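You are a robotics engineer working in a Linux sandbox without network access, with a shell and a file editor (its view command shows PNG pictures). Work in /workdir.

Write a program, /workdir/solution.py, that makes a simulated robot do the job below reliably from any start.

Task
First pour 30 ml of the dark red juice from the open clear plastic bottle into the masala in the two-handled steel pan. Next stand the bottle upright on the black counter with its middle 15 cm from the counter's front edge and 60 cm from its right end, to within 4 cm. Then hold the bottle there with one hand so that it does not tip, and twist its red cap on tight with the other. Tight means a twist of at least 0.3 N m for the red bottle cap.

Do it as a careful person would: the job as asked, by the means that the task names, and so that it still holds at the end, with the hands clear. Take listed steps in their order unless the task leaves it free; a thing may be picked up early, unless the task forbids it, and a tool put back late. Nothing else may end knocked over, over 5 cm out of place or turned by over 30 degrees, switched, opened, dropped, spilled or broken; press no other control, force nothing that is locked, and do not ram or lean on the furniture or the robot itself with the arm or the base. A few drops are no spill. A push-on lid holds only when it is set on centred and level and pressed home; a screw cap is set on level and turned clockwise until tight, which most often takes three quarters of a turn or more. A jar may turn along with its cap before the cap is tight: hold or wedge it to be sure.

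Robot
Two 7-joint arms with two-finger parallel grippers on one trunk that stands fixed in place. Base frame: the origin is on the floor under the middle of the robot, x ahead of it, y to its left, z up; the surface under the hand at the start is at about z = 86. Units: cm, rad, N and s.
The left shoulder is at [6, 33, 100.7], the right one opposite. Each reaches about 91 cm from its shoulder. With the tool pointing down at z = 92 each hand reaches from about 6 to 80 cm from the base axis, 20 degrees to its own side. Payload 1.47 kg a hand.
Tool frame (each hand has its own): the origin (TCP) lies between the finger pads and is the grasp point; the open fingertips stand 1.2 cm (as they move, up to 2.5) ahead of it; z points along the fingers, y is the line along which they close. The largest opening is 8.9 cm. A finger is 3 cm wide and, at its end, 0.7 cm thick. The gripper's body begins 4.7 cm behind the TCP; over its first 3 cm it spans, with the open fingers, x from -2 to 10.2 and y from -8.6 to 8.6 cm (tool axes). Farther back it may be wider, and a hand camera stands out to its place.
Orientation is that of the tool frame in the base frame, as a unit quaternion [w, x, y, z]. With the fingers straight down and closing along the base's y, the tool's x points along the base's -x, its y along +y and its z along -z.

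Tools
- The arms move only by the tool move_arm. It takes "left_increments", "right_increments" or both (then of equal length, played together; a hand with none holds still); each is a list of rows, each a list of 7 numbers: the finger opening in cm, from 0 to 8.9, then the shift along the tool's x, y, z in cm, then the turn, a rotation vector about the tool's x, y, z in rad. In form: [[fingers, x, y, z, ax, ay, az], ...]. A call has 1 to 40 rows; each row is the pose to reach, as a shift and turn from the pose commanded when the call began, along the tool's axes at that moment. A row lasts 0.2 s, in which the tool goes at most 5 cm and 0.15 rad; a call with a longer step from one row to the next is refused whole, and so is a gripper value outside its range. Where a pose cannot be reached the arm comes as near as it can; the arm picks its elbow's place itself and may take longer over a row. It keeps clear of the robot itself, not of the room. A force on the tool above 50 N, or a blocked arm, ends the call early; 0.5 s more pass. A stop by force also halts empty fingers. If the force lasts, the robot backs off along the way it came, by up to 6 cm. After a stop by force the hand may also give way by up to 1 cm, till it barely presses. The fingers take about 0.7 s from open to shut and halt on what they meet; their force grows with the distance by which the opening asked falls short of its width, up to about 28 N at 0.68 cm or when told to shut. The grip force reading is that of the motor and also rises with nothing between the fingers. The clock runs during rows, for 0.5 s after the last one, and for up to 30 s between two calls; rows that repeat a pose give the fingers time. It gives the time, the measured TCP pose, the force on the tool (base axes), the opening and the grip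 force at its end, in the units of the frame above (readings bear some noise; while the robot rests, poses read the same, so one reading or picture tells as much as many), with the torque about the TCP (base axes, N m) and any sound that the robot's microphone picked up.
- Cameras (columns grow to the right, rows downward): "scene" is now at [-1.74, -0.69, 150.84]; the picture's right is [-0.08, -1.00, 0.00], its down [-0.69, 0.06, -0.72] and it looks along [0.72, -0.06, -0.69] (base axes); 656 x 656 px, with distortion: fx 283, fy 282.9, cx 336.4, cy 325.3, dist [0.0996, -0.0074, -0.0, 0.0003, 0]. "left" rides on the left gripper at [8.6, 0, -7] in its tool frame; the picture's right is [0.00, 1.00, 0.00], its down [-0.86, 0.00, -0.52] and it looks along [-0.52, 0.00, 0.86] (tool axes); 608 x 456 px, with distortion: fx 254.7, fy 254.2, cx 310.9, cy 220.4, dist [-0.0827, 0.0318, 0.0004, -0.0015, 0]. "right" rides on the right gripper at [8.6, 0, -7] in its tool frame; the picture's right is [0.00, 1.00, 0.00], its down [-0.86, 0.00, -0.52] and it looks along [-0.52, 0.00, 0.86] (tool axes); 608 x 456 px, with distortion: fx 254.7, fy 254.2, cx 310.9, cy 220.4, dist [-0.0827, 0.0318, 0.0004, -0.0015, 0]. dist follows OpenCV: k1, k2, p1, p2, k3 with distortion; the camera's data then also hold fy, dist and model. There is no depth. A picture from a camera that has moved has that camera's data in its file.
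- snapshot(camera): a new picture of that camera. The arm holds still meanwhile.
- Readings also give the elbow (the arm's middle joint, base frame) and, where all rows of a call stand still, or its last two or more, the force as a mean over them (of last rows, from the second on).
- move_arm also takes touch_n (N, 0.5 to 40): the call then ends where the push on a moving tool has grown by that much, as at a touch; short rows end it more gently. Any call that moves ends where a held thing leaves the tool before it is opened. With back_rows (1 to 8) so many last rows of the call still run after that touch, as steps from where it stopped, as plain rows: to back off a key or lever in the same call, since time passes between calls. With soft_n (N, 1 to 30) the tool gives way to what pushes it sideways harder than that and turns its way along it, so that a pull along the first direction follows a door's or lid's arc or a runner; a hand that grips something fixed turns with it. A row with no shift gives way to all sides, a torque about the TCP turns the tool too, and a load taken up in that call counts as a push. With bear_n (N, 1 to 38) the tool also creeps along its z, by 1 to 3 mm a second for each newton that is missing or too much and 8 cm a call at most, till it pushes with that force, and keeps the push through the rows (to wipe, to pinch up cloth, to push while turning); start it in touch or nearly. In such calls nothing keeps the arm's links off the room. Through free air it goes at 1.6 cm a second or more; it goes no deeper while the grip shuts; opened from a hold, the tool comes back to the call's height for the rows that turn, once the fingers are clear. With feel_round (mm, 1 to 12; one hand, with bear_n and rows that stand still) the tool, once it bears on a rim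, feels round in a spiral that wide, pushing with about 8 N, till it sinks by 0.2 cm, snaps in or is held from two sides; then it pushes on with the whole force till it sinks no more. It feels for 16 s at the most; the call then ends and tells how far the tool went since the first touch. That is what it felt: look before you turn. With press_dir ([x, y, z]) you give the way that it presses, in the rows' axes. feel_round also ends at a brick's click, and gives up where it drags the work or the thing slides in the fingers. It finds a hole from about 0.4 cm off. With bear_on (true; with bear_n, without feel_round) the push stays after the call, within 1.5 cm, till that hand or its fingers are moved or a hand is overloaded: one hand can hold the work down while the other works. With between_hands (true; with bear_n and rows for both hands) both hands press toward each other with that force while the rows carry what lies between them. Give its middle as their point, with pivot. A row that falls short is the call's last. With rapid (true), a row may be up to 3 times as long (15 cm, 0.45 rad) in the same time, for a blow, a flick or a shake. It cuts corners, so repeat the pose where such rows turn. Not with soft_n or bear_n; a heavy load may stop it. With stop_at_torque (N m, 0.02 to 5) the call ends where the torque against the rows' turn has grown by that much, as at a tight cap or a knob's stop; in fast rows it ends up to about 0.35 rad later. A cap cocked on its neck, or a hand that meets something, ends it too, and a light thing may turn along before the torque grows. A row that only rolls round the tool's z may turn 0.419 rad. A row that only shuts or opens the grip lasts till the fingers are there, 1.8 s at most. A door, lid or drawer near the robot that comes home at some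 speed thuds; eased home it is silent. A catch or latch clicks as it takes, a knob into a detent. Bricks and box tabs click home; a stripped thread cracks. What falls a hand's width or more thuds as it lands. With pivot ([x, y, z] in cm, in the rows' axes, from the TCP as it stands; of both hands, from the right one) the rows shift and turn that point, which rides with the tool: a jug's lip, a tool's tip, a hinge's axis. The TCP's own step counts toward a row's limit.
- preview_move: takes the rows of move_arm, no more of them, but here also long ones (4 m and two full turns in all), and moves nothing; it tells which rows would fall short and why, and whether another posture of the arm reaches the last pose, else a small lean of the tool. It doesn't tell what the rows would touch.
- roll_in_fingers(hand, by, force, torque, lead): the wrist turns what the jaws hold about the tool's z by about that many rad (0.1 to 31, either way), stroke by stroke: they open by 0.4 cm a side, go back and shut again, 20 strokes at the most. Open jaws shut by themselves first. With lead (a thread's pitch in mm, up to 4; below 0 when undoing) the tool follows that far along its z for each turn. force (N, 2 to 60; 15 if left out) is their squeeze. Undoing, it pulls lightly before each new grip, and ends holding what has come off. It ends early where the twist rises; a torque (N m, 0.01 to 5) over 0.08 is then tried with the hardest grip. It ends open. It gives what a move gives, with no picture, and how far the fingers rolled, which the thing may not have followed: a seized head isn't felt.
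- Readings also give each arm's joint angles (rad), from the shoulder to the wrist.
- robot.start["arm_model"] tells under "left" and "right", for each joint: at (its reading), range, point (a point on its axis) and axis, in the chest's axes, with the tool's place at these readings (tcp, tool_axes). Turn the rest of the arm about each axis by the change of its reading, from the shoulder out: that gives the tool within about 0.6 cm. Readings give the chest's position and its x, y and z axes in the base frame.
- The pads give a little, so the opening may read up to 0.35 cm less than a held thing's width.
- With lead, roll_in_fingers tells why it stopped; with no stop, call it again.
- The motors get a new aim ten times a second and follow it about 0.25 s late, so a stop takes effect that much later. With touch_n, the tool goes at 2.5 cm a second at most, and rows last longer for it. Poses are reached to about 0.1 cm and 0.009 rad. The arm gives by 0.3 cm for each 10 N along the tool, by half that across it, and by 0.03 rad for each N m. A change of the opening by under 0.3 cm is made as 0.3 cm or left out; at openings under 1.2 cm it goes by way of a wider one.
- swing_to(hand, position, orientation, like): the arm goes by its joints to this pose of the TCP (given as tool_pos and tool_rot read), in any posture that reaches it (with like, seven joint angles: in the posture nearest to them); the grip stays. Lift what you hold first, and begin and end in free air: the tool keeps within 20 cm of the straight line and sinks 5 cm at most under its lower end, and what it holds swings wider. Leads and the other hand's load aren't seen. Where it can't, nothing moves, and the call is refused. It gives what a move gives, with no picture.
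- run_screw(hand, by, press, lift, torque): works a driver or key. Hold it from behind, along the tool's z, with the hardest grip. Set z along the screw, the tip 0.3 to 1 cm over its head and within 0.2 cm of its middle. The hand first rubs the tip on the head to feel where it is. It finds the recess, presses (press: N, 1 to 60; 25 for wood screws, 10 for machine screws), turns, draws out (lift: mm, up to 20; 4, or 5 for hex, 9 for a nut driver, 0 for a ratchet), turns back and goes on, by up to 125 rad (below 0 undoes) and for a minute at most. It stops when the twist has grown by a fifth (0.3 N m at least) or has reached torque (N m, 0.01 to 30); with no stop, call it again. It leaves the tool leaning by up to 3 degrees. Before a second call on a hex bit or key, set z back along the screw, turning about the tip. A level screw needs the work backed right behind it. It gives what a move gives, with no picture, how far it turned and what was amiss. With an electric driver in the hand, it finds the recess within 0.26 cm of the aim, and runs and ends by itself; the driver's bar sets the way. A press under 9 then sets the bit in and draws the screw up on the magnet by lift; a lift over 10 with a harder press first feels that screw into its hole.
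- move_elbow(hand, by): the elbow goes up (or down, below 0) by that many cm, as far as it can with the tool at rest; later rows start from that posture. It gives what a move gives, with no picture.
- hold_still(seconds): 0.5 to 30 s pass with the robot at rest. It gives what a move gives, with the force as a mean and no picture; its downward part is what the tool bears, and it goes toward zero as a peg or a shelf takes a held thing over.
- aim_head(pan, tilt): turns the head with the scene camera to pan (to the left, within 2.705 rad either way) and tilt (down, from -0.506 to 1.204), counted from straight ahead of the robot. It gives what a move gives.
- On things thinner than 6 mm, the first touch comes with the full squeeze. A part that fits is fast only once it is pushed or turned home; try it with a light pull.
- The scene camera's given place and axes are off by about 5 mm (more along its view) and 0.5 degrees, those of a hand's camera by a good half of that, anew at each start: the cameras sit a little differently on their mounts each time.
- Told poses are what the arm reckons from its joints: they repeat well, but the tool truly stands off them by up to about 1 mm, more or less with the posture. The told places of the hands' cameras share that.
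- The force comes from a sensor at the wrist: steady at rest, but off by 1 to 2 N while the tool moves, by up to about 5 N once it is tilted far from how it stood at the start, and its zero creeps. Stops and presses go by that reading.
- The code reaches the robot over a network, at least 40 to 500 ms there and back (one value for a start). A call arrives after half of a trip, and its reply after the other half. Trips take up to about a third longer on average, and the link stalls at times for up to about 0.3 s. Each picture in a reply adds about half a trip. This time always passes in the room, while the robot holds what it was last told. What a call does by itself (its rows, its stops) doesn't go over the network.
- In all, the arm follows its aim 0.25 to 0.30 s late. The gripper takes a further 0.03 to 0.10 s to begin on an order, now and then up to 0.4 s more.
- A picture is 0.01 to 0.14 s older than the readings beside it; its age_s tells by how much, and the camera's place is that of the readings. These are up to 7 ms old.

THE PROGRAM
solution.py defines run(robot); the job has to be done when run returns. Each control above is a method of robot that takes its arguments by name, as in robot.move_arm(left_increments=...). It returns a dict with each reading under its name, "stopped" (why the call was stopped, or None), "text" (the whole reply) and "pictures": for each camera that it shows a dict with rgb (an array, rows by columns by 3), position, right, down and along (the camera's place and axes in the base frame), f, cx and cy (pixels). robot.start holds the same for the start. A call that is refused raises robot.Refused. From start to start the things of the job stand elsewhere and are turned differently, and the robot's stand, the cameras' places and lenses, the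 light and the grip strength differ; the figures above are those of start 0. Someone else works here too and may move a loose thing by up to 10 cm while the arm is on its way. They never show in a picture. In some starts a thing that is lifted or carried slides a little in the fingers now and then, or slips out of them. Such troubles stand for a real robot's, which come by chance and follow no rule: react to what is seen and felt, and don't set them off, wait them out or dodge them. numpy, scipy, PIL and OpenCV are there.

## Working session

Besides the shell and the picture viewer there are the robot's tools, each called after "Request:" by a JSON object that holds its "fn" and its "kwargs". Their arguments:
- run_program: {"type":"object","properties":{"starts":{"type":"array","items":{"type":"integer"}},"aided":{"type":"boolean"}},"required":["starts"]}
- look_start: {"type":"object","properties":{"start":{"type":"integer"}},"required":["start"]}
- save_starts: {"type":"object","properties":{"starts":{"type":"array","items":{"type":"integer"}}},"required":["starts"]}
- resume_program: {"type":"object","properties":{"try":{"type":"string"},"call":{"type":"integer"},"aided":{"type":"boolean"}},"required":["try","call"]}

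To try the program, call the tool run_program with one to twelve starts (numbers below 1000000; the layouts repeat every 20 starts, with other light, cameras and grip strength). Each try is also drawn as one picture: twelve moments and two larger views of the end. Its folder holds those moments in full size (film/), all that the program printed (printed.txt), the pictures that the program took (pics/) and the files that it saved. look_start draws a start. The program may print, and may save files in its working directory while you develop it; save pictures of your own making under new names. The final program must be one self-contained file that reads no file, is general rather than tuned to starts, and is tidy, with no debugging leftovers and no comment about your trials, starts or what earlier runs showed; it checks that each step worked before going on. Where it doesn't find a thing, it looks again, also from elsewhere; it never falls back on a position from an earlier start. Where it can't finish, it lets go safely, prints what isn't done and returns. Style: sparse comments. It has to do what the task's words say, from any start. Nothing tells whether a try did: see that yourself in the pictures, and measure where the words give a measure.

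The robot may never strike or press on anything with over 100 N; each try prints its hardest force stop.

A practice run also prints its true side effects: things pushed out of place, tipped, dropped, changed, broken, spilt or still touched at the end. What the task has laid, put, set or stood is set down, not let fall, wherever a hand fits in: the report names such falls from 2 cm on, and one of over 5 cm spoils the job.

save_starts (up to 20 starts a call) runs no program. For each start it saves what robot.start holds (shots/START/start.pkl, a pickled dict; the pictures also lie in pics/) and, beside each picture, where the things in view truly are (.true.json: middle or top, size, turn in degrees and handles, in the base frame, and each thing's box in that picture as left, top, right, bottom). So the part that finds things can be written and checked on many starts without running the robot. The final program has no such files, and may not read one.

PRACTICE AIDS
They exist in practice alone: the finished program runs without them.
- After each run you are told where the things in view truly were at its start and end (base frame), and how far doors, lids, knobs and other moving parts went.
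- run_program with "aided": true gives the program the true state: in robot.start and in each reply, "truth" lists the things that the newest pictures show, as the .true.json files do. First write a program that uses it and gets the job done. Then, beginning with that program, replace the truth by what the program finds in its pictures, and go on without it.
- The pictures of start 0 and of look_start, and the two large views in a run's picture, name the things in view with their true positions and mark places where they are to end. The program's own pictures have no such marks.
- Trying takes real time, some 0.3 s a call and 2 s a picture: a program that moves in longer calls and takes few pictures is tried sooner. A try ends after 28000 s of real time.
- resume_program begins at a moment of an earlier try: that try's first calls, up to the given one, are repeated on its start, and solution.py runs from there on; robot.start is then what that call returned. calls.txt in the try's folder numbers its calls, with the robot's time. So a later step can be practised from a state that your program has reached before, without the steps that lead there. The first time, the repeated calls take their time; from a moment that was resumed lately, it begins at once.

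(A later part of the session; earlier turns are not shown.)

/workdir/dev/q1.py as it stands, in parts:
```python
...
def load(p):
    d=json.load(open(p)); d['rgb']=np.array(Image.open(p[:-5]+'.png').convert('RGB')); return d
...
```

Request:
{"fn": "run_program", "kwargs": {"starts": [51200,52301,53402,54503,55604,56705,57806,58907,60108,61209,62310,63411]}}

```text
start 51200: the program ran to its end; ended at 189 s after 107 calls; force stops 0; side effects: none; picture: runs/031_start51200/film.png
truly, at the start (base frame, cm): clear bottle middle [36.8, 10.9, 94.1], turned -131.0 degrees; kadai pan middle [72.4, 21.0, 90.8], turned -90.0 degrees; granite counter top [43.0, 20.0, 86.0], turned -90.0 degrees; red bottle cap middle [43.0, -17.0, 86.9], turned -90.0 degrees; cumin cup middle [61.3, 0.1, 88.5], turned -90.0 degrees; garam masala cup middle [63.5, -5.8, 88.5], turned -90.0 degrees; spice box lid middle [62.6, -25.1, 87.4], turned -90.0 degrees; chilli cup middle [67.4, -0.9, 88.5], turned -90.0 degrees; mustard cup middle [65.2, 4.9, 88.5], turned -90.0 degrees; round spice box middle [67.4, -0.9, 89.0], turned -90.0 degrees; black pepper cup middle [69.6, -6.7, 88.4], turned -90.0 degrees; spice spoon middle [73.7, -3.1, 90.7], turned -110.0 degrees
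truly, at the end (base frame, cm): clear bottle middle [43.7, -2.6, 94.1], turned -115.0 degrees; kadai pan middle [72.4, 21.0, 90.8], turned -90.0 degrees; granite counter top [43.0, 20.0, 86.0], turned -90.0 degrees; red bottle cap middle [43.7, -2.6, 101.8], turned -53.0 degrees; cumin cup middle [61.3, 0.1, 88.5], turned -90.0 degrees; mustard cup middle [65.2, 4.9, 88.5], turned -90.0 degrees; garam masala cup middle [63.5, -5.8, 88.5], turned -90.0 degrees; chilli cup middle [67.4, -0.9, 88.5], turned -90.0 degrees; round spice box middle [67.4, -0.9, 89.0], turned -90.0 degrees; spice box lid middle [62.6, -25.1, 87.4], turned -90.0 degrees; cucumber middle [61.6, -43.7, 87.7], turned -83.0 degrees; coriander cup middle [71.3, 3.9, 88.5], turned -90.0 degrees; black pepper cup middle [69.6, -6.7, 88.4], turned -90.0 degrees; spice spoon middle [73.7, -3.1, 90.7], turned -110.0 degrees; turmeric cup middle [73.5, -1.9, 88.5], turned -90.0 degrees
27.5 ml poured.

start 52301: the program ran to its end; ended at 207 s after 105 calls; force stops 0; side effects: none; picture: runs/031_start52301/film.png
truly, at the start (base frame, cm): clear bottle middle [44.1, 11.9, 94.1], turned -38.0 degrees; kadai pan middle [72.4, 26.0, 90.8], turned -90.0 degrees; granite counter top [43.0, 25.0, 86.0], turned -90.0 degrees; red bottle cap middle [43.0, -12.0, 86.9], turned -90.0 degrees; cumin cup middle [61.3, 5.0, 88.5], turned -90.0 degrees
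truly, at the end (base frame, cm): clear bottle middle [44.1, 2.1, 94.1], turned -26.0 degrees; kadai pan middle [72.4, 26.0, 90.8], turned -90.0 degrees; granite counter top [43.0, 25.0, 86.0], turned -90.0 degrees; red bottle cap middle [44.1, 2.1, 101.8], turned -42.0 degrees; cumin cup middle [61.3, 5.0, 88.5], turned -90.0 degrees; mustard cup middle [65.2, 9.9, 88.5], turned -90.0 degrees; garam masala cup middle [63.5, -0.8, 88.5], turned -90.0 degrees; chilli cup middle [67.4, 4.1, 88.5], turned -90.0 degrees; round spice box middle [67.4, 4.1, 89.0], turned -90.0 degrees; cucumber middle [61.6, -38.7, 87.7], turned -83.0 degrees; coriander cup middle [71.3, 8.9, 88.5], turned -90.0 degrees; spice box lid middle [62.6, -20.1, 87.4], turned -90.0 degrees; black pepper cup middle [69.6, -1.7, 88.4], turned -90.0 degrees; spice spoon middle [73.7, 1.9, 90.7], turned -110.0 degrees; turmeric cup middle [73.5, 3.1, 88.5], turned -90.0 degrees
30.2 ml poured.

start 53402: the program ran to its end; ended at 199 s after 108 calls; force stops 0; side effects: none; picture: runs/031_start53402/film.png
truly, at the start (base frame, cm): clear bottle middle [37.6, 4.4, 94.1], turned 154.0 degrees; kadai pan middle [77.4, 21.0, 90.8], turned -90.0 degrees; granite counter top [48.0, 20.0, 86.0], turned -90.0 degrees; red bottle cap middle [48.0, -17.0, 86.9], turned -90.0 degrees
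truly, at the end (base frame, cm): clear bottle middle [48.5, -2.5, 94.1], turned -176.0 degrees; kadai pan middle [77.4, 21.0, 90.8], turned -90.0 degrees; granite counter top [48.0, 20.0, 86.0], turned -90.0 degrees; red bottle cap middle [48.5, -2.5, 101.8], turned -45.0 degrees; cumin cup middle [66.3, 0.0, 88.5], turned -90.0 degrees; mustard cup middle [70.2, 4.9, 88.5], turned -90.0 degrees; garam masala cup middle [68.5, -5.8, 88.5], turned -90.0 degrees; chilli cup middle [72.4, -0.9, 88.5], turned -90.0 degrees; round spice box middle [72.4, -0.9, 89.0], turned -90.0 degrees; coriander cup middle [76.3, 3.9, 88.5], turned -90.0 degrees; black pepper cup middle [74.6, -6.7, 88.4], turned -90.0 degrees; spice spoon middle [78.7, -3.1, 90.7], turned -110.0 degrees; spice box lid middle [67.6, -25.1, 87.4], turned -90.0 degrees; cucumber middle [66.6, -43.7, 87.7], turned -83.0 degrees; turmeric cup middle [78.5, -1.9, 88.5], turned -90.0 degrees
31.0 ml poured.

start 54503: the program ran to its end; ended at 178 s after 105 calls; force stops 0; side effects: none; picture: runs/031_start54503/film.png
truly, at the start (base frame, cm): clear bottle middle [45.0, 10.6, 94.1], turned 173.0 degrees; kadai pan middle [67.4, 16.0, 90.8], turned -90.0 degrees; granite counter top [38.0, 15.0, 86.0], turned -90.0 degrees; red bottle cap middle [38.0, -22.0, 86.9], turned -90.0 degrees; cumin cup middle [56.3, -5.0, 88.5], turned -90.0 degrees; garam masala cup middle [58.5, -10.8, 88.5], turned -90.0 degrees; mustard cup middle [60.2, -0.1, 88.5], turned -90.0 degrees; chilli cup middle [62.4, -5.9, 88.5], turned -90.0 degrees; round spice box middle [62.4, -5.9, 89.0], turned -90.0 degrees; black pepper cup middle [64.6, -11.7, 88.4], turned -90.0 degrees; spice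 spoon middle [68.7, -8.1, 90.7], turned -110.0 degrees; spice box lid middle [57.6, -30.1, 87.4], turned -90.0 degrees; coriander cup middle [66.3, -1.1, 88.5], turned -90.0 degrees; turmeric cup middle [68.5, -6.9, 88.5], turned -90.0 degrees
truly, at the end (base frame, cm): clear bottle middle [38.3, -7.9, 94.1], turned -177.0 degrees; kadai pan middle [67.4, 16.0, 90.8], turned -90.0 degrees; granite counter top [38.0, 15.0, 86.0], turned -90.0 degrees; red bottle cap middle [38.3, -7.9, 101.8], turned -41.0 degrees; cumin cup middle [56.3, -5.0, 88.5], turned -90.0 degrees; mustard cup middle [60.2, -0.1, 88.5], turned -90.0 degrees; spice box lid middle [57.6, -30.1, 87.4], turned -90.0 degrees; garam masala cup middle [58.5, -10.8, 88.5], turned -90.0 degrees; chilli cup middle [62.4, -5.9, 88.5], turned -90.0 degrees; round spice box middle [62.4, -5.9, 89.0], turned -90.0 degrees; cucumber middle [56.6, -48.7, 87.7], turned -83.0 degrees; coriander cup middle [66.3, -1.1, 88.5], turned -90.0 degrees; black pepper cup middle [64.6, -11.8, 88.4], turned -90.0 degrees; spice spoon middle [68.7, -8.1, 90.7], turned -110.0 degrees; turmeric cup middle [68.5, -6.9, 88.5], turned -90.0 degrees; yellow bottle cap middle [82.3, -27.0, 105.7], turned -15.0 degrees
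30.8 ml poured.

start 55604: the program ran to its end; ended at 198 s after 106 calls; force stops 0; side effects: none; picture: runs/031_start55604/film.png
truly, at the start (base frame, cm): clear bottle middle [36.7, -7.2, 94.1], turned -88.0 degrees; kadai pan middle [77.4, 16.0, 90.8], turned -90.0 degrees; granite counter top [48.0, 15.0, 86.0], turned -90.0 degrees; red bottle cap middle [48.0, -22.0, 86.9], turned -90.0 degrees
truly, at the end (base frame, cm): clear bottle middle [49.0, -7.7, 94.1], turned -78.0 degrees; kadai pan middle [77.4, 16.0, 90.8], turned -90.0 degrees; granite counter top [48.0, 15.0, 86.0], turned -90.0 degrees; red bottle cap middle [49.0, -7.7, 101.8], turned -49.0 degrees; cumin cup middle [66.3, -5.0, 88.5], turned -90.0 degrees; mustard cup middle [70.2, -0.1, 88.5], turned -90.0 degrees; garam masala cup middle [68.5, -10.8, 88.5], turned -90.0 degrees; chilli cup middle [72.4, -5.9, 88.5], turned -90.0 degrees; round spice box middle [72.4, -5.9, 89.0], turned -90.0 degrees; coriander cup middle [76.3, -1.1, 88.5], turned -90.0 degrees; black pepper cup middle [74.6, -11.7, 88.4], turned -90.0 degrees; spice spoon middle [78.7, -8.1, 90.7], turned -110.0 degrees; spice box lid middle [67.6, -30.1, 87.4], turned -90.0 degrees; turmeric cup middle [78.5, -6.9, 88.5], turned -90.0 degrees; cucumber middle [66.6, -48.7, 87.7], turned -83.0 degrees
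29.3 ml poured.

start 56705: the program ran to its end; ended at 197 s after 109 calls; force stops 0; side effects: none; picture: runs/031_start56705/film.png
truly, at the start (base frame, cm): clear bottle middle [46.4, 6.4, 94.1], turned 71.0 degrees; kadai pan middle [77.4, 16.0, 90.8], turned -90.0 degrees; granite counter top [48.0, 15.0, 86.0], turned -90.0 degrees; red bottle cap middle [48.0, -22.0, 86.9], turned -90.0 degrees; cumin cup middle [66.3, -5.0, 88.5], turned -90.0 degrees; garam masala cup middle [68.5, -10.8, 88.5], turned -90.0 degrees
truly, at the end (base frame, cm): clear bottle middle [48.6, -6.9, 94.1], turned 65.0 degrees; kadai pan middle [77.4, 16.0, 90.8], turned -90.0 degrees; granite counter top [48.0, 15.0, 86.0], turned -90.0 degrees; red bottle cap middle [48.6, -6.9, 101.8], turned -41.0 degrees; cumin cup middle [66.3, -5.0, 88.5], turned -90.0 degrees; mustard cup middle [70.2, -0.1, 88.5], turned -90.0 degrees; garam masala cup middle [68.5, -10.8, 88.5], turned -90.0 degrees; chilli cup middle [72.4, -5.9, 88.5], turned -90.0 degrees; round spice box middle [72.4, -5.9, 89.0], turned -90.0 degrees; coriander cup middle [76.3, -1.1, 88.5], turned -90.0 degrees; black pepper cup middle [74.6, -11.8, 88.4], turned -90.0 degrees; spice box lid middle [67.6, -30.1, 87.4], turned -90.0 degrees; spice spoon middle [78.7, -8.1, 90.7], turned -110.0 degrees; turmeric cup middle [78.5, -6.9, 88.5], turned -90.0 degrees; cucumber middle [66.6, -48.7, 87.7], turned -83.0 degrees
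28.3 ml poured.

start 57806: the program ran to its end; ended at 191 s after 114 calls; force stops 0; side effects: none; picture: runs/031_start57806/film.png
truly, at the start (base frame, cm): clear bottle middle [51.7, 12.1, 94.1], turned -97.0 degrees; kadai pan middle [72.4, 21.0, 90.8], turned -90.0 degrees; granite counter top [43.0, 20.0, 86.0], turned -90.0 degrees; red bottle cap middle [43.0, -17.0, 86.9], turned -90.0 degrees
truly, at the end (base frame, cm): clear bottle middle [43.7, -2.2, 94.1], turned -116.0 degrees; kadai pan middle [72.4, 21.0, 90.8], turned -90.0 degrees; granite counter top [43.0, 20.0, 86.0], turned -90.0 degrees; red bottle cap middle [43.7, -2.2, 101.8], turned -40.0 degrees; cumin cup middle [61.3, 0.0, 88.5], turned -90.0 degrees; mustard cup middle [65.2, 4.9, 88.5], turned -90.0 degrees; garam masala cup middle [63.5, -5.8, 88.5], turned -90.0 degrees; chilli cup middle [67.4, -0.9, 88.5], turned -90.0 degrees; round spice box middle [67.4, -0.9, 89.0], turned -90.0 degrees; spice box lid middle [62.6, -25.1, 87.4], turned -90.0 degrees; cucumber middle [61.6, -43.7, 87.7], turned -83.0 degrees; coriander cup middle [71.3, 3.9, 88.5], turned -90.0 degrees; black pepper cup middle [69.6, -6.7, 88.4], turned -90.0 degrees; spice spoon middle [73.7, -3.1, 90.7], turned -110.0 degrees; turmeric cup middle [73.5, -1.9, 88.5], turned -90.0 degrees
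30.4 ml poured.

start 58907: the program ran to its end; ended at 215 s after 108 calls; force stops 0; side effects: none; picture: runs/031_start58907/film.png
truly, at the start (base frame, cm): clear bottle middle [43.2, 11.5, 94.1], turned -127.0 degrees; kadai pan middle [72.4, 26.0, 90.8], turned -90.0 degrees; granite counter top [43.0, 25.0, 86.0], turned -90.0 degrees; red bottle cap middle [43.0, -12.0, 86.9], turned -90.0 degrees; cumin cup middle [61.3, 5.0, 88.5], turned -90.0 degrees; garam masala cup middle [63.5, -0.8, 88.5], turned -90.0 degrees; spice box lid middle [62.6, -20.1, 87.4], turned -90.0 degrees
truly, at the end (base frame, cm): clear bottle middle [44.2, 2.1, 94.1], turned -125.0 degrees; kadai pan middle [72.4, 26.0, 90.8], turned -90.0 degrees; granite counter top [43.0, 25.0, 86.0], turned -90.0 degrees; red bottle cap middle [44.2, 2.1, 101.8], turned -44.0 degrees; cumin cup middle [61.3, 5.0, 88.5], turned -90.0 degrees; mustard cup middle [65.2, 9.9, 88.5], turned -90.0 degrees; garam masala cup middle [63.5, -0.8, 88.5], turned -90.0 degrees; chilli cup middle [67.4, 4.1, 88.5], turned -90.0 degrees; round spice box middle [67.4, 4.1, 89.0], turned -90.0 degrees; cucumber middle [61.6, -38.7, 87.7], turned -83.0 degrees; coriander cup middle [71.3, 8.9, 88.5], turned -90.0 degrees; spice box lid middle [62.6, -20.1, 87.4], turned -90.0 degrees; black pepper cup middle [69.6, -1.7, 88.4], turned -90.0 degrees; spice spoon middle [73.7, 1.9, 90.7], turned -110.0 degrees; turmeric cup middle [73.5, 3.1, 88.5], turned -90.0 degrees
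28.1 ml poured.

start 60108: the program ran to its end; ended at 202 s after 105 calls; force stops 0; side effects: none; picture: runs/031_start60108/film.png
truly, at the start (base frame, cm): clear bottle middle [46.0, 7.8, 94.1], turned -103.0 degrees; kadai pan middle [77.4, 21.0, 90.8], turned -90.0 degrees; granite counter top [48.0, 20.0, 86.0], turned -90.0 degrees; red bottle cap middle [48.0, -17.0, 86.9], turned -90.0 degrees
truly, at the end (base frame, cm): clear bottle middle [49.0, -3.2, 94.1], turned -114.0 degrees; kadai pan middle [77.4, 21.0, 90.8], turned -90.0 degrees; granite counter top [48.0, 20.0, 86.0], turned -90.0 degrees; red bottle cap middle [49.0, -3.2, 101.8], turned -53.0 degrees; cumin cup middle [66.3, 0.0, 88.5], turned -90.0 degrees; mustard cup middle [70.2, 4.9, 88.5], turned -90.0 degrees; garam masala cup middle [68.5, -5.8, 88.5], turned -90.0 degrees; chilli cup middle [72.4, -0.9, 88.5], turned -90.0 degrees; round spice box middle [72.4, -0.9, 89.0], turned -90.0 degrees; coriander cup middle [76.3, 3.9, 88.5], turned -90.0 degrees; black pepper cup middle [74.6, -6.8, 88.4], turned -90.0 degrees; spice spoon middle [78.7, -3.1, 90.7], turned -110.0 degrees; spice box lid middle [67.6, -25.1, 87.4], turned -90.0 degrees; cucumber middle [66.6, -43.7, 87.7], turned -83.0 degrees; turmeric cup middle [78.5, -1.9, 88.5], turned -90.0 degrees
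29.8 ml poured.

start 61209: the program ran to its end; ended at 203 s after 108 calls; force stops 0; side effects: none; picture: runs/031_start61209/film.png
truly, at the start (base frame, cm): clear bottle middle [54.3, 9.8, 94.1], turned -106.0 degrees; kadai pan middle [77.4, 21.0, 90.8], turned -90.0 degrees; granite counter top [48.0, 20.0, 86.0], turned -90.0 degrees; red bottle cap middle [48.0, -17.0, 86.9], turned -90.0 degrees; cumin cup middle [66.3, 0.0, 88.5], turned -90.0 degrees
truly, at the end (base frame, cm): clear bottle middle [48.4, -2.9, 94.1], turned -117.0 degrees; kadai pan middle [77.4, 21.0, 90.8], turned -90.0 degrees; granite counter top [48.0, 20.0, 86.0], turned -90.0 degrees; red bottle cap middle [48.4, -2.9, 101.8], turned -44.0 degrees; cumin cup middle [66.3, 0.0, 88.5], turned -90.0 degrees; mustard cup middle [70.2, 4.9, 88.5], turned -90.0 degrees; garam masala cup middle [68.5, -5.8, 88.5], turned -90.0 degrees; chilli cup middle [72.4, -0.9, 88.5], turned -90.0 degrees; round spice box middle [72.4, -0.9, 89.0], turned -90.0 degrees; coriander cup middle [76.3, 3.9, 88.5], turned -90.0 degrees; black pepper cup middle [74.6, -6.8, 88.4], turned -90.0 degrees; spice spoon middle [78.7, -3.1, 90.7], turned -110.0 degrees; spice box lid middle [67.6, -25.1, 87.4], turned -90.0 degrees; cucumber middle [66.6, -43.7, 87.7], turned -83.0 degrees; turmeric cup middle [78.5, -1.9, 88.5], turned -90.0 degrees
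28.7 ml poured.

start 62310: the program ran to its end; ended at 188 s after 108 calls; force stops 0; side effects: none; picture: runs/031_start62310/film.png
truly, at the start (base frame, cm): clear bottle middle [33.8, -2.5, 94.1], turned 60.0 degrees; kadai pan middle [72.4, 16.0, 90.8], turned -90.0 degrees; granite counter top [43.0, 15.0, 86.0], turned -90.0 degrees; red bottle cap middle [43.0, -22.0, 86.9], turned -90.0 degrees; cumin cup middle [61.3, -5.0, 88.5], turned -90.0 degrees; mustard cup middle [65.2, -0.1, 88.5], turned -90.0 degrees
truly, at the end (base frame, cm): clear bottle middle [43.8, -7.9, 94.1], turned 82.0 degrees; kadai pan middle [72.4, 16.0, 90.8], turned -90.0 degrees; granite counter top [43.0, 15.0, 86.0], turned -90.0 degrees; red bottle cap middle [43.8, -7.9, 101.8], turned -46.0 degrees; cumin cup middle [61.3, -5.0, 88.5], turned -90.0 degrees; mustard cup middle [65.2, -0.1, 88.5], turned -90.0 degrees; garam masala cup middle [63.5, -10.8, 88.5], turned -90.0 degrees; chilli cup middle [67.4, -5.9, 88.5], turned -90.0 degrees; round spice box middle [67.4, -5.9, 89.0], turned -90.0 degrees; spice box lid middle [62.6, -30.1, 87.4], turned -90.0 degrees; coriander cup middle [71.3, -1.1, 88.5], turned -90.0 degrees; black pepper cup middle [69.6, -11.7, 88.4], turned -90.0 degrees; cucumber middle [61.6, -48.7, 87.7], turned -83.0 degrees; spice spoon middle [73.7, -8.1, 90.7], turned -110.0 degrees; turmeric cup middle [73.5, -6.9, 88.5], turned -90.0 degrees
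32.3 ml poured.

start 63411: the program ran to its end; ended at 205 s after 106 calls; force stops 0; side effects: none; picture: runs/031_start63411/film.png
truly, at the start (base frame, cm): clear bottle middle [43.3, 7.2, 94.1], turned -7.0 degrees; kadai pan middle [72.4, 21.0, 90.8], turned -90.0 degrees; granite counter top [43.0, 20.0, 86.0], turned -90.0 degrees; red bottle cap middle [43.0, -17.0, 86.9], turned -90.0 degrees; garam masala cup middle [63.5, -5.8, 88.5], turned -90.0 degrees; cumin cup middle [61.3, 0.0, 88.5], turned -90.0 degrees; spice box lid middle [62.6, -25.1, 87.4], turned -90.0 degrees
truly, at the end (base frame, cm): clear bottle middle [44.7, -2.5, 94.1], turned 4.0 degrees; kadai pan middle [72.4, 21.0, 90.8], turned -90.0 degrees; granite counter top [43.0, 20.0, 86.0], turned -90.0 degrees; red bottle cap middle [44.7, -2.5, 101.8], turned -155.0 degrees; cumin cup middle [61.3, 0.0, 88.5], turned -90.0 degrees; mustard cup middle [65.2, 4.9, 88.5], turned -90.0 degrees; garam masala cup middle [63.5, -5.8, 88.5], turned -90.0 degrees; chilli cup middle [67.4, -0.9, 88.5], turned -90.0 degrees; round spice box middle [67.4, -0.9, 89.0], turned -90.0 degrees; spice box lid middle [62.6, -25.1, 87.4], turned -90.0 degrees; cucumber middle [61.6, -43.7, 87.7], turned -83.0 degrees; coriander cup middle [71.3, 3.9, 88.5], turned -90.0 degrees; black pepper cup middle [69.6, -6.7, 88.4], turned -90.0 degrees; spice spoon middle [73.7, -3.1, 90.7], turned -110.0 degrees; turmeric cup middle [73.5, -1.9, 88.5], turned -90.0 degrees
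30.4 ml poured.
```

```bash
cd /workdir; tail -22 runs/031_start63411/calls.txt; echo; grep -B1 roll_in runs/031_*/calls.txt | grep -v '^--' | awk '{print $1,$2,$4}' | paste - - | awk '{print $1, $5-$2}'; ls runs/031_start63411/pics | grep right.png | tail -6
cd dev; cat > q3.py <<'E'
import glob, json, numpy as np, cv2, sys
from PIL import Image
ims=[]
for run in sys.argv[1:]:
    ps=sorted(glob.glob(f'/workdir/runs/{run}/pics/*_right.png'))[-4:]
    row=[]
    for p in ps:
        a=np.array(Image.open(p).convert('RGB')); d=json.load(open(p[:-4]+'.json'))
        c=cv2.resize(a[110:370,180:440],None,fx=1.25,fy=1.25); cv2.putText(c,f"{run[9:]} {p[-13:-10]} z={d['position'][2]}",(4,16),0,0.5,(255,255,0))
        row.append(c)
    ims.append(np.hstack(row))
Image.fromarray(np.vstack(ims)).save('/tmp/a.png')
E
python q3.py 031_start63411 031_start62310
```

```text
85 131.9 s move_arm
86 134.0 s move_arm
87 134.2 s snapshot
88 137.6 s move_arm
89 137.8 s snapshot
90 138.1 s snapshot
91 139.2 s move_arm
92 140.2 s move_arm
93 142.3 s move_arm
94 147.3 s move_arm
95 147.5 s snapshot
96 149.0 s move_arm
97 150.1 s move_arm
98 189.5 s roll_in_fingers
99 189.7 s snapshot
100 191.1 s move_arm
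101 193.8 s move_arm
102 198.4 s move_arm
103 200.0 s move_arm
104 201.6 s hold_still
105 203.1 s move_arm
106 204.8 s move_arm

runs/031_start51200/calls.txt-98 28.4
runs/031_start52301/calls.txt-96 28.9
runs/031_start53402/calls.txt-99 28.1
runs/031_start54503/calls.txt-96 28.6
runs/031_start55604/calls.txt-97 28.6
runs/031_start56705/calls.txt-100 28.4
runs/031_start57806/calls.txt-105 28.1
runs/031_start58907/calls.txt-99 28.5
runs/031_start60108/calls.txt-96 29.3
runs/031_start61209/calls.txt-99 28.5
runs/031_start62310/calls.txt-99 28
runs/031_start63411/calls.txt-97 39.4
083_right.png
105_right.png
108_right.png
109_right.png
115_right.png
120_right.png
```

View /tmp/a.png

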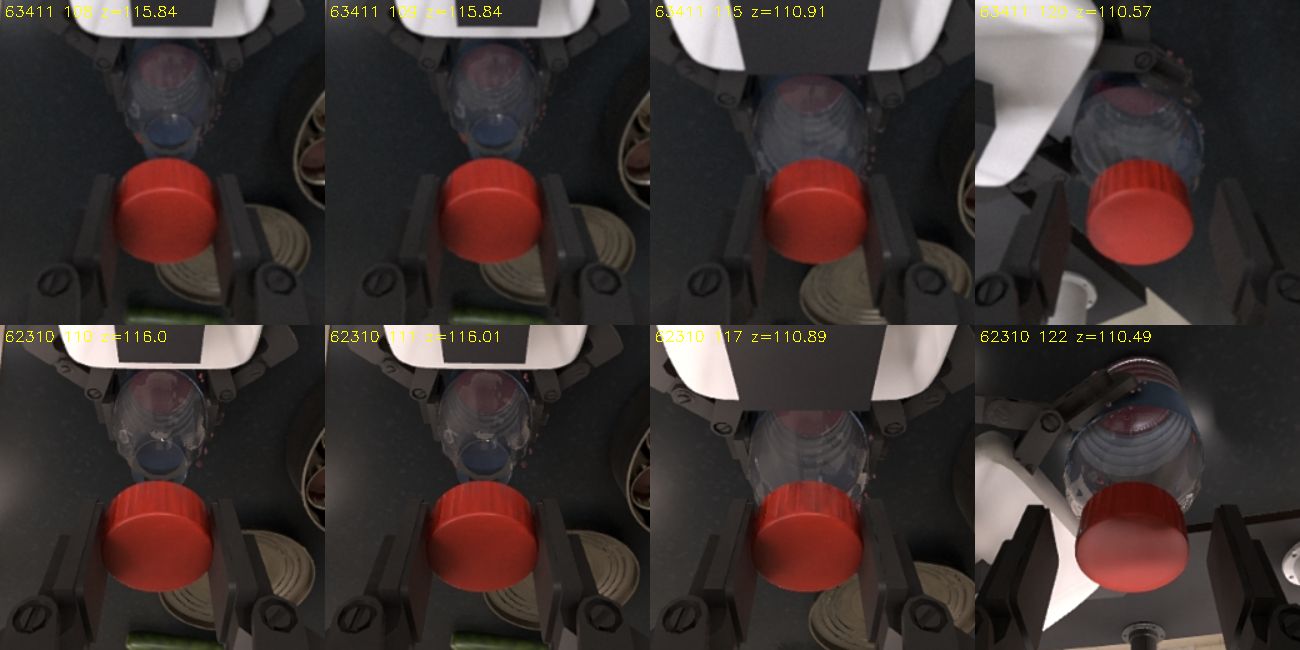

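Request:
{"fn": "run_program", "kwargs": {"starts": [70512,71613,72714,73815,74916,76017,77118,78219,181818,282818,383807,484801]}}

```text
start 70512: the program ran to its end; ended at 199 s after 107 calls; force stops 0; side effects: none; picture: runs/032_start70512/film.png
truly, at the start (base frame, cm): clear bottle middle [38.3, 14.6, 94.1], turned -149.0 degrees; kadai pan middle [77.4, 21.0, 90.8], turned -90.0 degrees; granite counter top [48.0, 20.0, 86.0], turned -90.0 degrees; red bottle cap middle [48.0, -17.0, 86.9], turned -90.0 degrees; cumin cup middle [66.3, 0.0, 88.5], turned -90.0 degrees; garam masala cup middle [68.5, -5.8, 88.5], turned -90.0 degrees
truly, at the end (base frame, cm): clear bottle middle [49.6, -1.6, 94.1], turned -144.0 degrees; kadai pan middle [77.4, 21.0, 90.8], turned -90.0 degrees; granite counter top [48.0, 20.0, 86.0], turned -90.0 degrees; red bottle cap middle [49.6, -1.6, 101.8], turned -49.0 degrees; cumin cup middle [66.3, 0.0, 88.5], turned -90.0 degrees; mustard cup middle [70.2, 4.9, 88.5], turned -90.0 degrees; garam masala cup middle [68.5, -5.8, 88.5], turned -90.0 degrees; chilli cup middle [72.4, -0.9, 88.5], turned -90.0 degrees; round spice box middle [72.4, -0.9, 89.0], turned -90.0 degrees; coriander cup middle [76.3, 3.9, 88.5], turned -90.0 degrees; black pepper cup middle [74.6, -6.8, 88.4], turned -90.0 degrees; spice spoon middle [78.7, -3.1, 90.7], turned -110.0 degrees; spice box lid middle [67.6, -25.1, 87.4], turned -90.0 degrees; cucumber middle [66.6, -43.7, 87.7], turned -83.0 degrees; turmeric cup middle [78.5, -1.9, 88.5], turned -90.0 degrees
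28.7 ml poured.

start 71613: the program ran to its end; ended at 215 s after 111 calls; force stops 0; side effects: none; picture: runs/032_start71613/film.png
truly, at the start (base frame, cm): clear bottle middle [38.2, 14.9, 94.1], turned -177.0 degrees; kadai pan middle [72.4, 26.0, 90.8], turned -90.0 degrees; granite counter top [43.0, 25.0, 86.0], turned -90.0 degrees; red bottle cap middle [43.0, -12.0, 86.9], turned -90.0 degrees; cumin cup middle [61.3, 5.0, 88.5], turned -90.0 degrees; garam masala cup middle [63.5, -0.8, 88.5], turned -90.0 degrees; chilli cup middle [67.4, 4.1, 88.5], turned -90.0 degrees; mustard cup middle [65.2, 9.9, 88.5], turned -90.0 degrees; spice box lid middle [62.6, -20.1, 87.4], turned -90.0 degrees; round spice box middle [67.4, 4.1, 89.0], turned -90.0 degrees; black pepper cup middle [69.6, -1.7, 88.4], turned -90.0 degrees
truly, at the end (base frame, cm): clear bottle middle [42.8, 2.3, 94.1], turned -174.0 degrees; kadai pan middle [72.4, 26.0, 90.8], turned -90.0 degrees; granite counter top [43.0, 25.0, 86.0], turned -90.0 degrees; red bottle cap middle [42.8, 2.3, 101.8], turned -51.0 degrees; cumin cup middle [61.3, 5.0, 88.5], turned -90.0 degrees; mustard cup middle [65.2, 9.9, 88.5], turned -90.0 degrees; garam masala cup middle [63.5, -0.8, 88.5], turned -90.0 degrees; cucumber middle [61.6, -38.7, 87.7], turned -83.0 degrees; chilli cup middle [67.4, 4.1, 88.5], turned -90.0 degrees; round spice box middle [67.4, 4.1, 89.0], turned -90.0 degrees; spice box lid middle [62.6, -20.1, 87.4], turned -90.0 degrees; coriander cup middle [71.3, 8.9, 88.5], turned -90.0 degrees; black pepper cup middle [69.6, -1.7, 88.4], turned -90.0 degrees; spice spoon middle [73.7, 1.9, 90.7], turned -110.0 degrees; turmeric cup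 middle [73.5, 3.1, 88.5], turned -90.0 degrees
28.3 ml poured.

start 72714: the program ran to its end; ended at 199 s after 108 calls; force stops 0; side effects: none; picture: runs/032_start72714/film.png
truly, at the start (base frame, cm): clear bottle middle [32.8, 3.3, 94.1], turned 12.0 degrees; kadai pan middle [67.4, 16.0, 90.8], turned -90.0 degrees; granite counter top [38.0, 15.0, 86.0], turned -90.0 degrees; red bottle cap middle [38.0, -22.0, 86.9], turned -90.0 degrees; cumin cup middle [56.3, -5.0, 88.5], turned -90.0 degrees; garam masala cup middle [58.5, -10.8, 88.5], turned -90.0 degrees
truly, at the end (base frame, cm): clear bottle middle [40.6, -7.1, 94.1], turned 35.0 degrees; kadai pan middle [67.4, 16.0, 90.8], turned -90.0 degrees; granite counter top [38.0, 15.0, 86.0], turned -90.0 degrees; red bottle cap middle [40.6, -7.1, 101.7], turned -43.0 degrees; cumin cup middle [56.3, -5.0, 88.5], turned -90.0 degrees; mustard cup middle [60.2, -0.1, 88.5], turned -90.0 degrees; garam masala cup middle [58.5, -10.8, 88.5], turned -90.0 degrees; spice box lid middle [57.6, -30.1, 87.4], turned -90.0 degrees; chilli cup middle [62.4, -5.9, 88.5], turned -90.0 degrees; round spice box middle [62.4, -5.9, 89.0], turned -90.0 degrees; coriander cup middle [66.3, -1.1, 88.5], turned -90.0 degrees; cucumber middle [56.6, -48.7, 87.7], turned -83.0 degrees; black pepper cup middle [64.6, -11.7, 88.4], turned -90.0 degrees; spice spoon middle [68.7, -8.1, 90.7], turned -110.0 degrees; turmeric cup middle [68.5, -6.9, 88.5], turned -90.0 degrees; yellow bottle cap middle [82.3, -27.0, 105.7], turned -15.0 degrees
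29.6 ml poured.

start 73815: the program ran to its end; ended at 175 s after 105 calls; force stops 0; side effects: none; picture: runs/032_start73815/film.png
truly, at the start (base frame, cm): clear bottle middle [49.4, 6.4, 94.1], turned -32.0 degrees; kadai pan middle [72.4, 16.0, 90.8], turned -90.0 degrees; granite counter top [43.0, 15.0, 86.0], turned -90.0 degrees; red bottle cap middle [43.0, -22.0, 86.9], turned -90.0 degrees
truly, at the end (base frame, cm): clear bottle middle [44.1, -8.3, 94.1], turned -37.0 degrees; kadai pan middle [72.4, 16.0, 90.8], turned -90.0 degrees; granite counter top [43.0, 15.0, 86.0], turned -90.0 degrees; red bottle cap middle [44.1, -8.3, 101.8], turned -46.0 degrees; cumin cup middle [61.3, -5.0, 88.5], turned -90.0 degrees; mustard cup middle [65.2, -0.1, 88.5], turned -90.0 degrees; garam masala cup middle [63.5, -10.8, 88.5], turned -90.0 degrees; chilli cup middle [67.4, -5.9, 88.5], turned -90.0 degrees; round spice box middle [67.4, -5.9, 89.0], turned -90.0 degrees; spice box lid middle [62.6, -30.1, 87.4], turned -90.0 degrees; coriander cup middle [71.3, -1.1, 88.5], turned -90.0 degrees; black pepper cup middle [69.6, -11.7, 88.4], turned -90.0 degrees; spice spoon middle [73.7, -8.1, 90.7], turned -110.0 degrees; cucumber middle [61.6, -48.7, 87.7], turned -83.0 degrees; turmeric cup middle [73.5, -6.9, 88.5], turned -90.0 degrees
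31.2 ml poured.

start 74916: the program ran to its end; ended at 288 s after 154 calls; force stops 0; side effects: none; picture: runs/032_start74916/film.png
truly, at the start (base frame, cm): clear bottle middle [32.2, 9.0, 94.1], turned -174.0 degrees; kadai pan middle [72.4, 16.0, 90.8], turned -90.0 degrees; granite counter top [43.0, 15.0, 86.0], turned -90.0 degrees; red bottle cap middle [43.0, -22.0, 86.9], turned -90.0 degrees; cumin cup middle [61.3, -5.0, 88.5], turned -90.0 degrees; garam masala cup middle [63.5, -10.8, 88.5], turned -90.0 degrees; spice box lid middle [62.6, -30.1, 87.4], turned -90.0 degrees
truly, at the end (base frame, cm): clear bottle middle [44.2, -7.6, 94.1], turned -146.0 degrees; kadai pan middle [72.4, 16.0, 90.8], turned -90.0 degrees; granite counter top [43.0, 15.0, 86.0], turned -90.0 degrees; red bottle cap middle [44.2, -7.6, 101.7], turned -175.0 degrees; cumin cup middle [61.3, -5.0, 88.5], turned -90.0 degrees; mustard cup middle [65.2, -0.1, 88.5], turned -90.0 degrees; garam masala cup middle [63.5, -10.8, 88.5], turned -90.0 degrees; chilli cup middle [67.4, -5.9, 88.5], turned -90.0 degrees; round spice box middle [67.4, -5.9, 89.0], turned -90.0 degrees; spice box lid middle [62.6, -30.1, 87.4], turned -90.0 degrees; coriander cup middle [71.3, -1.1, 88.5], turned -90.0 degrees; black pepper cup middle [69.6, -11.8, 88.4], turned -90.0 degrees; cucumber middle [61.6, -48.7, 87.7], turned -83.0 degrees; spice spoon middle [73.7, -8.1, 90.7], turned -110.0 degrees; turmeric cup middle [73.5, -6.9, 88.5], turned -90.0 degrees
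27.1 ml poured.
27.3 ml poured.
29.5 ml poured.

start 76017: the program ran to its end; ended at 190 s after 112 calls; force stops 0; side effects: none; picture: runs/032_start76017/film.png
truly, at the start (base frame, cm): clear bottle middle [32.7, -5.7, 94.1], turned 9.0 degrees; kadai pan middle [72.4, 21.0, 90.8], turned -90.0 degrees; granite counter top [43.0, 20.0, 86.0], turned -90.0 degrees; red bottle cap middle [43.0, -17.0, 86.9], turned -90.0 degrees; cumin cup middle [61.3, 0.1, 88.5], turned -90.0 degrees; mustard cup middle [65.2, 4.9, 88.5], turned -90.0 degrees; garam masala cup middle [63.5, -5.8, 88.5], turned -90.0 degrees
truly, at the end (base frame, cm): clear bottle middle [44.5, -3.0, 94.1], turned 34.0 degrees; kadai pan middle [72.4, 21.0, 90.8], turned -90.0 degrees; granite counter top [43.0, 20.0, 86.0], turned -90.0 degrees; red bottle cap middle [44.5, -3.0, 101.8], turned -46.0 degrees; cumin cup middle [61.3, 0.1, 88.5], turned -90.0 degrees; mustard cup middle [65.2, 4.9, 88.5], turned -90.0 degrees; garam masala cup middle [63.5, -5.8, 88.5], turned -90.0 degrees; chilli cup middle [67.4, -0.9, 88.5], turned -90.0 degrees; round spice box middle [67.4, -0.9, 89.0], turned -90.0 degrees; spice box lid middle [62.6, -25.1, 87.4], turned -90.0 degrees; cucumber middle [61.6, -43.7, 87.7], turned -83.0 degrees; coriander cup middle [71.3, 3.9, 88.5], turned -90.0 degrees; black pepper cup middle [69.6, -6.7, 88.4], turned -90.0 degrees; spice spoon middle [73.7, -3.1, 90.7], turned -110.0 degrees; turmeric cup middle [73.5, -1.9, 88.5], turned -90.0 degrees
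28.9 ml poured.

start 77118: the program ran to its end; ended at 259 s after 128 calls; force stops 0; side effects: none; picture: runs/032_start77118/film.png
truly, at the start (base frame, cm): clear bottle middle [48.6, 17.8, 94.1], turned 127.0 degrees; kadai pan middle [77.4, 26.0, 90.8], turned -90.0 degrees; granite counter top [48.0, 25.0, 86.0], turned -90.0 degrees; red bottle cap middle [48.0, -12.0, 86.9], turned -90.0 degrees
truly, at the end (base frame, cm): clear bottle middle [49.4, 1.5, 94.1], turned 124.0 degrees; kadai pan middle [77.4, 26.0, 90.8], turned -90.0 degrees; granite counter top [48.0, 25.0, 86.0], turned -90.0 degrees; red bottle cap middle [49.4, 1.5, 101.8], turned -44.0 degrees; cumin cup middle [66.3, 5.0, 88.5], turned -90.0 degrees; mustard cup middle [70.2, 9.9, 88.5], turned -90.0 degrees; garam masala cup middle [68.5, -0.8, 88.5], turned -90.0 degrees; chilli cup middle [72.4, 4.1, 88.5], turned -90.0 degrees; round spice box middle [72.4, 4.1, 89.0], turned -90.0 degrees; coriander cup middle [76.3, 8.9, 88.5], turned -90.0 degrees; black pepper cup middle [74.6, -1.7, 88.4], turned -90.0 degrees; cucumber middle [66.6, -38.7, 87.7], turned -83.0 degrees; spice spoon middle [78.7, 1.9, 90.7], turned -110.0 degrees; turmeric cup middle [78.5, 3.1, 88.5], turned -90.0 degrees; spice box lid middle [67.6, -20.1, 87.4], turned -90.0 degrees
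26.0 ml poured.
31.6 ml poured.

start 78219: the program ran to its end; ended at 205 s after 106 calls; force stops 0; side effects: none; picture: runs/032_start78219/film.png
truly, at the start (base frame, cm): clear bottle middle [35.7, -6.0, 94.1], turned 41.0 degrees; kadai pan middle [72.4, 21.0, 90.8], turned -90.0 degrees; granite counter top [43.0, 20.0, 86.0], turned -90.0 degrees; red bottle cap middle [43.0, -17.0, 86.9], turned -90.0 degrees
truly, at the end (base frame, cm): clear bottle middle [44.1, -2.9, 94.1], turned 65.0 degrees; kadai pan middle [72.4, 21.0, 90.8], turned -90.0 degrees; granite counter top [43.0, 20.0, 86.0], turned -90.0 degrees; red bottle cap middle [44.1, -2.9, 101.8], turned -45.0 degrees; cumin cup middle [61.3, 0.1, 88.5], turned -90.0 degrees; mustard cup middle [65.2, 4.9, 88.5], turned -90.0 degrees; garam masala cup middle [63.5, -5.8, 88.5], turned -90.0 degrees; chilli cup middle [67.4, -0.9, 88.5], turned -90.0 degrees; round spice box middle [67.4, -0.9, 89.0], turned -90.0 degrees; spice box lid middle [62.6, -25.1, 87.4], turned -90.0 degrees; cucumber middle [61.6, -43.7, 87.7], turned -83.0 degrees; coriander cup middle [71.3, 3.9, 88.5], turned -90.0 degrees; black pepper cup middle [69.6, -6.7, 88.4], turned -90.0 degrees; spice spoon middle [73.7, -3.1, 90.7], turned -110.0 degrees; turmeric cup middle [73.5, -1.9, 88.5], turned -90.0 degrees
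31.2 ml poured.

start 181818: the program ran to its end; ended at 225 s after 107 calls; force stops 0; side effects: none; picture: runs/032_start181818/film.png
truly, at the start (base frame, cm): clear bottle middle [48.6, 17.8, 94.1], turned 127.0 degrees; kadai pan middle [77.4, 26.0, 90.8], turned -90.0 degrees; granite counter top [48.0, 25.0, 86.0], turned -90.0 degrees; red bottle cap middle [48.0, -12.0, 86.9], turned -90.0 degrees; cumin cup middle [66.3, 5.0, 88.5], turned -90.0 degrees; garam masala cup middle [68.5, -0.8, 88.5], turned -90.0 degrees
truly, at the end (base frame, cm): clear bottle middle [48.6, 3.0, 94.1], turned 125.0 degrees; kadai pan middle [77.4, 26.0, 90.8], turned -90.0 degrees; granite counter top [48.0, 25.0, 86.0], turned -90.0 degrees; red bottle cap middle [48.6, 3.0, 101.8], turned -102.0 degrees; cumin cup middle [66.3, 5.0, 88.5], turned -90.0 degrees; mustard cup middle [70.2, 9.9, 88.5], turned -90.0 degrees; garam masala cup middle [68.5, -0.8, 88.5], turned -90.0 degrees; chilli cup middle [72.4, 4.1, 88.5], turned -90.0 degrees; round spice box middle [72.4, 4.1, 89.0], turned -90.0 degrees; coriander cup middle [76.3, 8.9, 88.5], turned -90.0 degrees; cucumber middle [66.6, -38.7, 87.7], turned -83.0 degrees; black pepper cup middle [74.6, -1.7, 88.4], turned -90.0 degrees; spice spoon middle [78.7, 1.9, 90.7], turned -110.0 degrees; turmeric cup middle [78.5, 3.1, 88.5], turned -90.0 degrees; spice box lid middle [67.6, -20.1, 87.4], turned -90.0 degrees
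27.5 ml poured.

start 282818: the program ran to its end; ended at 229 s after 108 calls; force stops 0; side effects: none; picture: runs/032_start282818/film.png
truly, at the start (base frame, cm): clear bottle middle [48.6, 17.8, 94.1], turned 127.0 degrees; kadai pan middle [77.4, 26.0, 90.8], turned -90.0 degrees; granite counter top [48.0, 25.0, 86.0], turned -90.0 degrees; red bottle cap middle [48.0, -12.0, 86.9], turned -90.0 degrees
truly, at the end (base frame, cm): clear bottle middle [48.4, 2.5, 94.1], turned 124.0 degrees; kadai pan middle [77.4, 26.0, 90.8], turned -90.0 degrees; granite counter top [48.0, 25.0, 86.0], turned -90.0 degrees; red bottle cap middle [48.4, 2.5, 101.8], turned -38.0 degrees; cumin cup middle [66.3, 5.1, 88.5], turned -90.0 degrees; mustard cup middle [70.2, 9.9, 88.5], turned -90.0 degrees; garam masala cup middle [68.5, -0.8, 88.5], turned -90.0 degrees; chilli cup middle [72.4, 4.1, 88.5], turned -90.0 degrees; round spice box middle [72.4, 4.1, 89.0], turned -90.0 degrees; coriander cup middle [76.3, 8.9, 88.5], turned -90.0 degrees; cucumber middle [66.6, -38.7, 87.7], turned -83.0 degrees; black pepper cup middle [74.6, -1.7, 88.4], turned -90.0 degrees; spice spoon middle [78.7, 1.9, 90.7], turned -110.0 degrees; turmeric cup middle [78.5, 3.1, 88.5], turned -90.0 degrees; spice box lid middle [67.6, -20.1, 87.4], turned -90.0 degrees
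29.3 ml poured.

start 383807: the program ran to its end; ended at 219 s after 108 calls; force stops 0; side effects: none; picture: runs/032_start383807/film.png
truly, at the start (base frame, cm): clear bottle middle [43.2, 11.5, 94.1], turned -127.0 degrees; kadai pan middle [72.4, 26.0, 90.8], turned -90.0 degrees; granite counter top [43.0, 25.0, 86.0], turned -90.0 degrees; red bottle cap middle [43.0, -12.0, 86.9], turned -90.0 degrees; cumin cup middle [61.3, 5.1, 88.5], turned -90.0 degrees; garam masala cup middle [63.5, -0.8, 88.5], turned -90.0 degrees; spice box lid middle [62.6, -20.1, 87.4], turned -90.0 degrees; mustard cup middle [65.2, 9.9, 88.5], turned -90.0 degrees
truly, at the end (base frame, cm): clear bottle middle [43.5, 2.6, 94.1], turned -124.0 degrees; kadai pan middle [72.4, 26.0, 90.8], turned -90.0 degrees; granite counter top [43.0, 25.0, 86.0], turned -90.0 degrees; red bottle cap middle [43.5, 2.6, 101.8], turned -45.0 degrees; cumin cup middle [61.3, 5.1, 88.5], turned -90.0 degrees; mustard cup middle [65.2, 9.9, 88.5], turned -90.0 degrees; garam masala cup middle [63.5, -0.8, 88.5], turned -90.0 degrees; chilli cup middle [67.4, 4.1, 88.5], turned -90.0 degrees; cucumber middle [61.6, -38.7, 87.7], turned -83.0 degrees; round spice box middle [67.4, 4.1, 89.0], turned -90.0 degrees; coriander cup middle [71.3, 8.9, 88.5], turned -90.0 degrees; spice box lid middle [62.6, -20.1, 87.4], turned -90.0 degrees; black pepper cup middle [69.6, -1.7, 88.4], turned -90.0 degrees; spice spoon middle [73.7, 1.9, 90.7], turned -110.0 degrees; turmeric cup middle [73.5, 3.1, 88.5], turned -90.0 degrees
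29.5 ml poured.

start 484801: the program ran to its end; ended at 189 s after 108 calls; force stops 0; side effects: none; picture: runs/032_start484801/film.png
truly, at the start (base frame, cm): clear bottle middle [44.1, 11.9, 94.1], turned -38.0 degrees; kadai pan middle [72.4, 26.0, 90.8], turned -90.0 degrees; granite counter top [43.0, 25.0, 86.0], turned -90.0 degrees; red bottle cap middle [43.0, -12.0, 86.9], turned -90.0 degrees; garam masala cup middle [63.5, -0.8, 88.5], turned -90.0 degrees; cumin cup middle [61.3, 5.0, 88.5], turned -90.0 degrees; spice box lid middle [62.6, -20.1, 87.4], turned -90.0 degrees; chilli cup middle [67.4, 4.1, 88.5], turned -90.0 degrees; black pepper cup middle [69.6, -1.7, 88.4], turned -90.0 degrees; round spice box middle [67.4, 4.1, 89.0], turned -90.0 degrees; mustard cup middle [65.2, 9.9, 88.5], turned -90.0 degrees
truly, at the end (base frame, cm): clear bottle middle [43.8, 3.1, 94.1], turned -25.0 degrees; kadai pan middle [72.4, 26.0, 90.8], turned -90.0 degrees; granite counter top [43.0, 25.0, 86.0], turned -90.0 degrees; red bottle cap middle [43.8, 3.1, 101.8], turned -42.0 degrees; cumin cup middle [61.3, 5.0, 88.5], turned -90.0 degrees; mustard cup middle [65.2, 9.9, 88.5], turned -90.0 degrees; garam masala cup middle [63.5, -0.8, 88.5], turned -90.0 degrees; chilli cup middle [67.4, 4.1, 88.5], turned -90.0 degrees; round spice box middle [67.4, 4.1, 89.0], turned -90.0 degrees; cucumber middle [61.6, -38.7, 87.7], turned -83.0 degrees; coriander cup middle [71.3, 8.9, 88.5], turned -90.0 degrees; spice box lid middle [62.6, -20.1, 87.4], turned -90.0 degrees; black pepper cup middle [69.6, -1.8, 88.4], turned -90.0 degrees; spice spoon middle [73.7, 1.9, 90.7], turned -110.0 degrees; turmeric cup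 middle [73.5, 3.1, 88.5], turned -90.0 degrees
32.0 ml poured.
```

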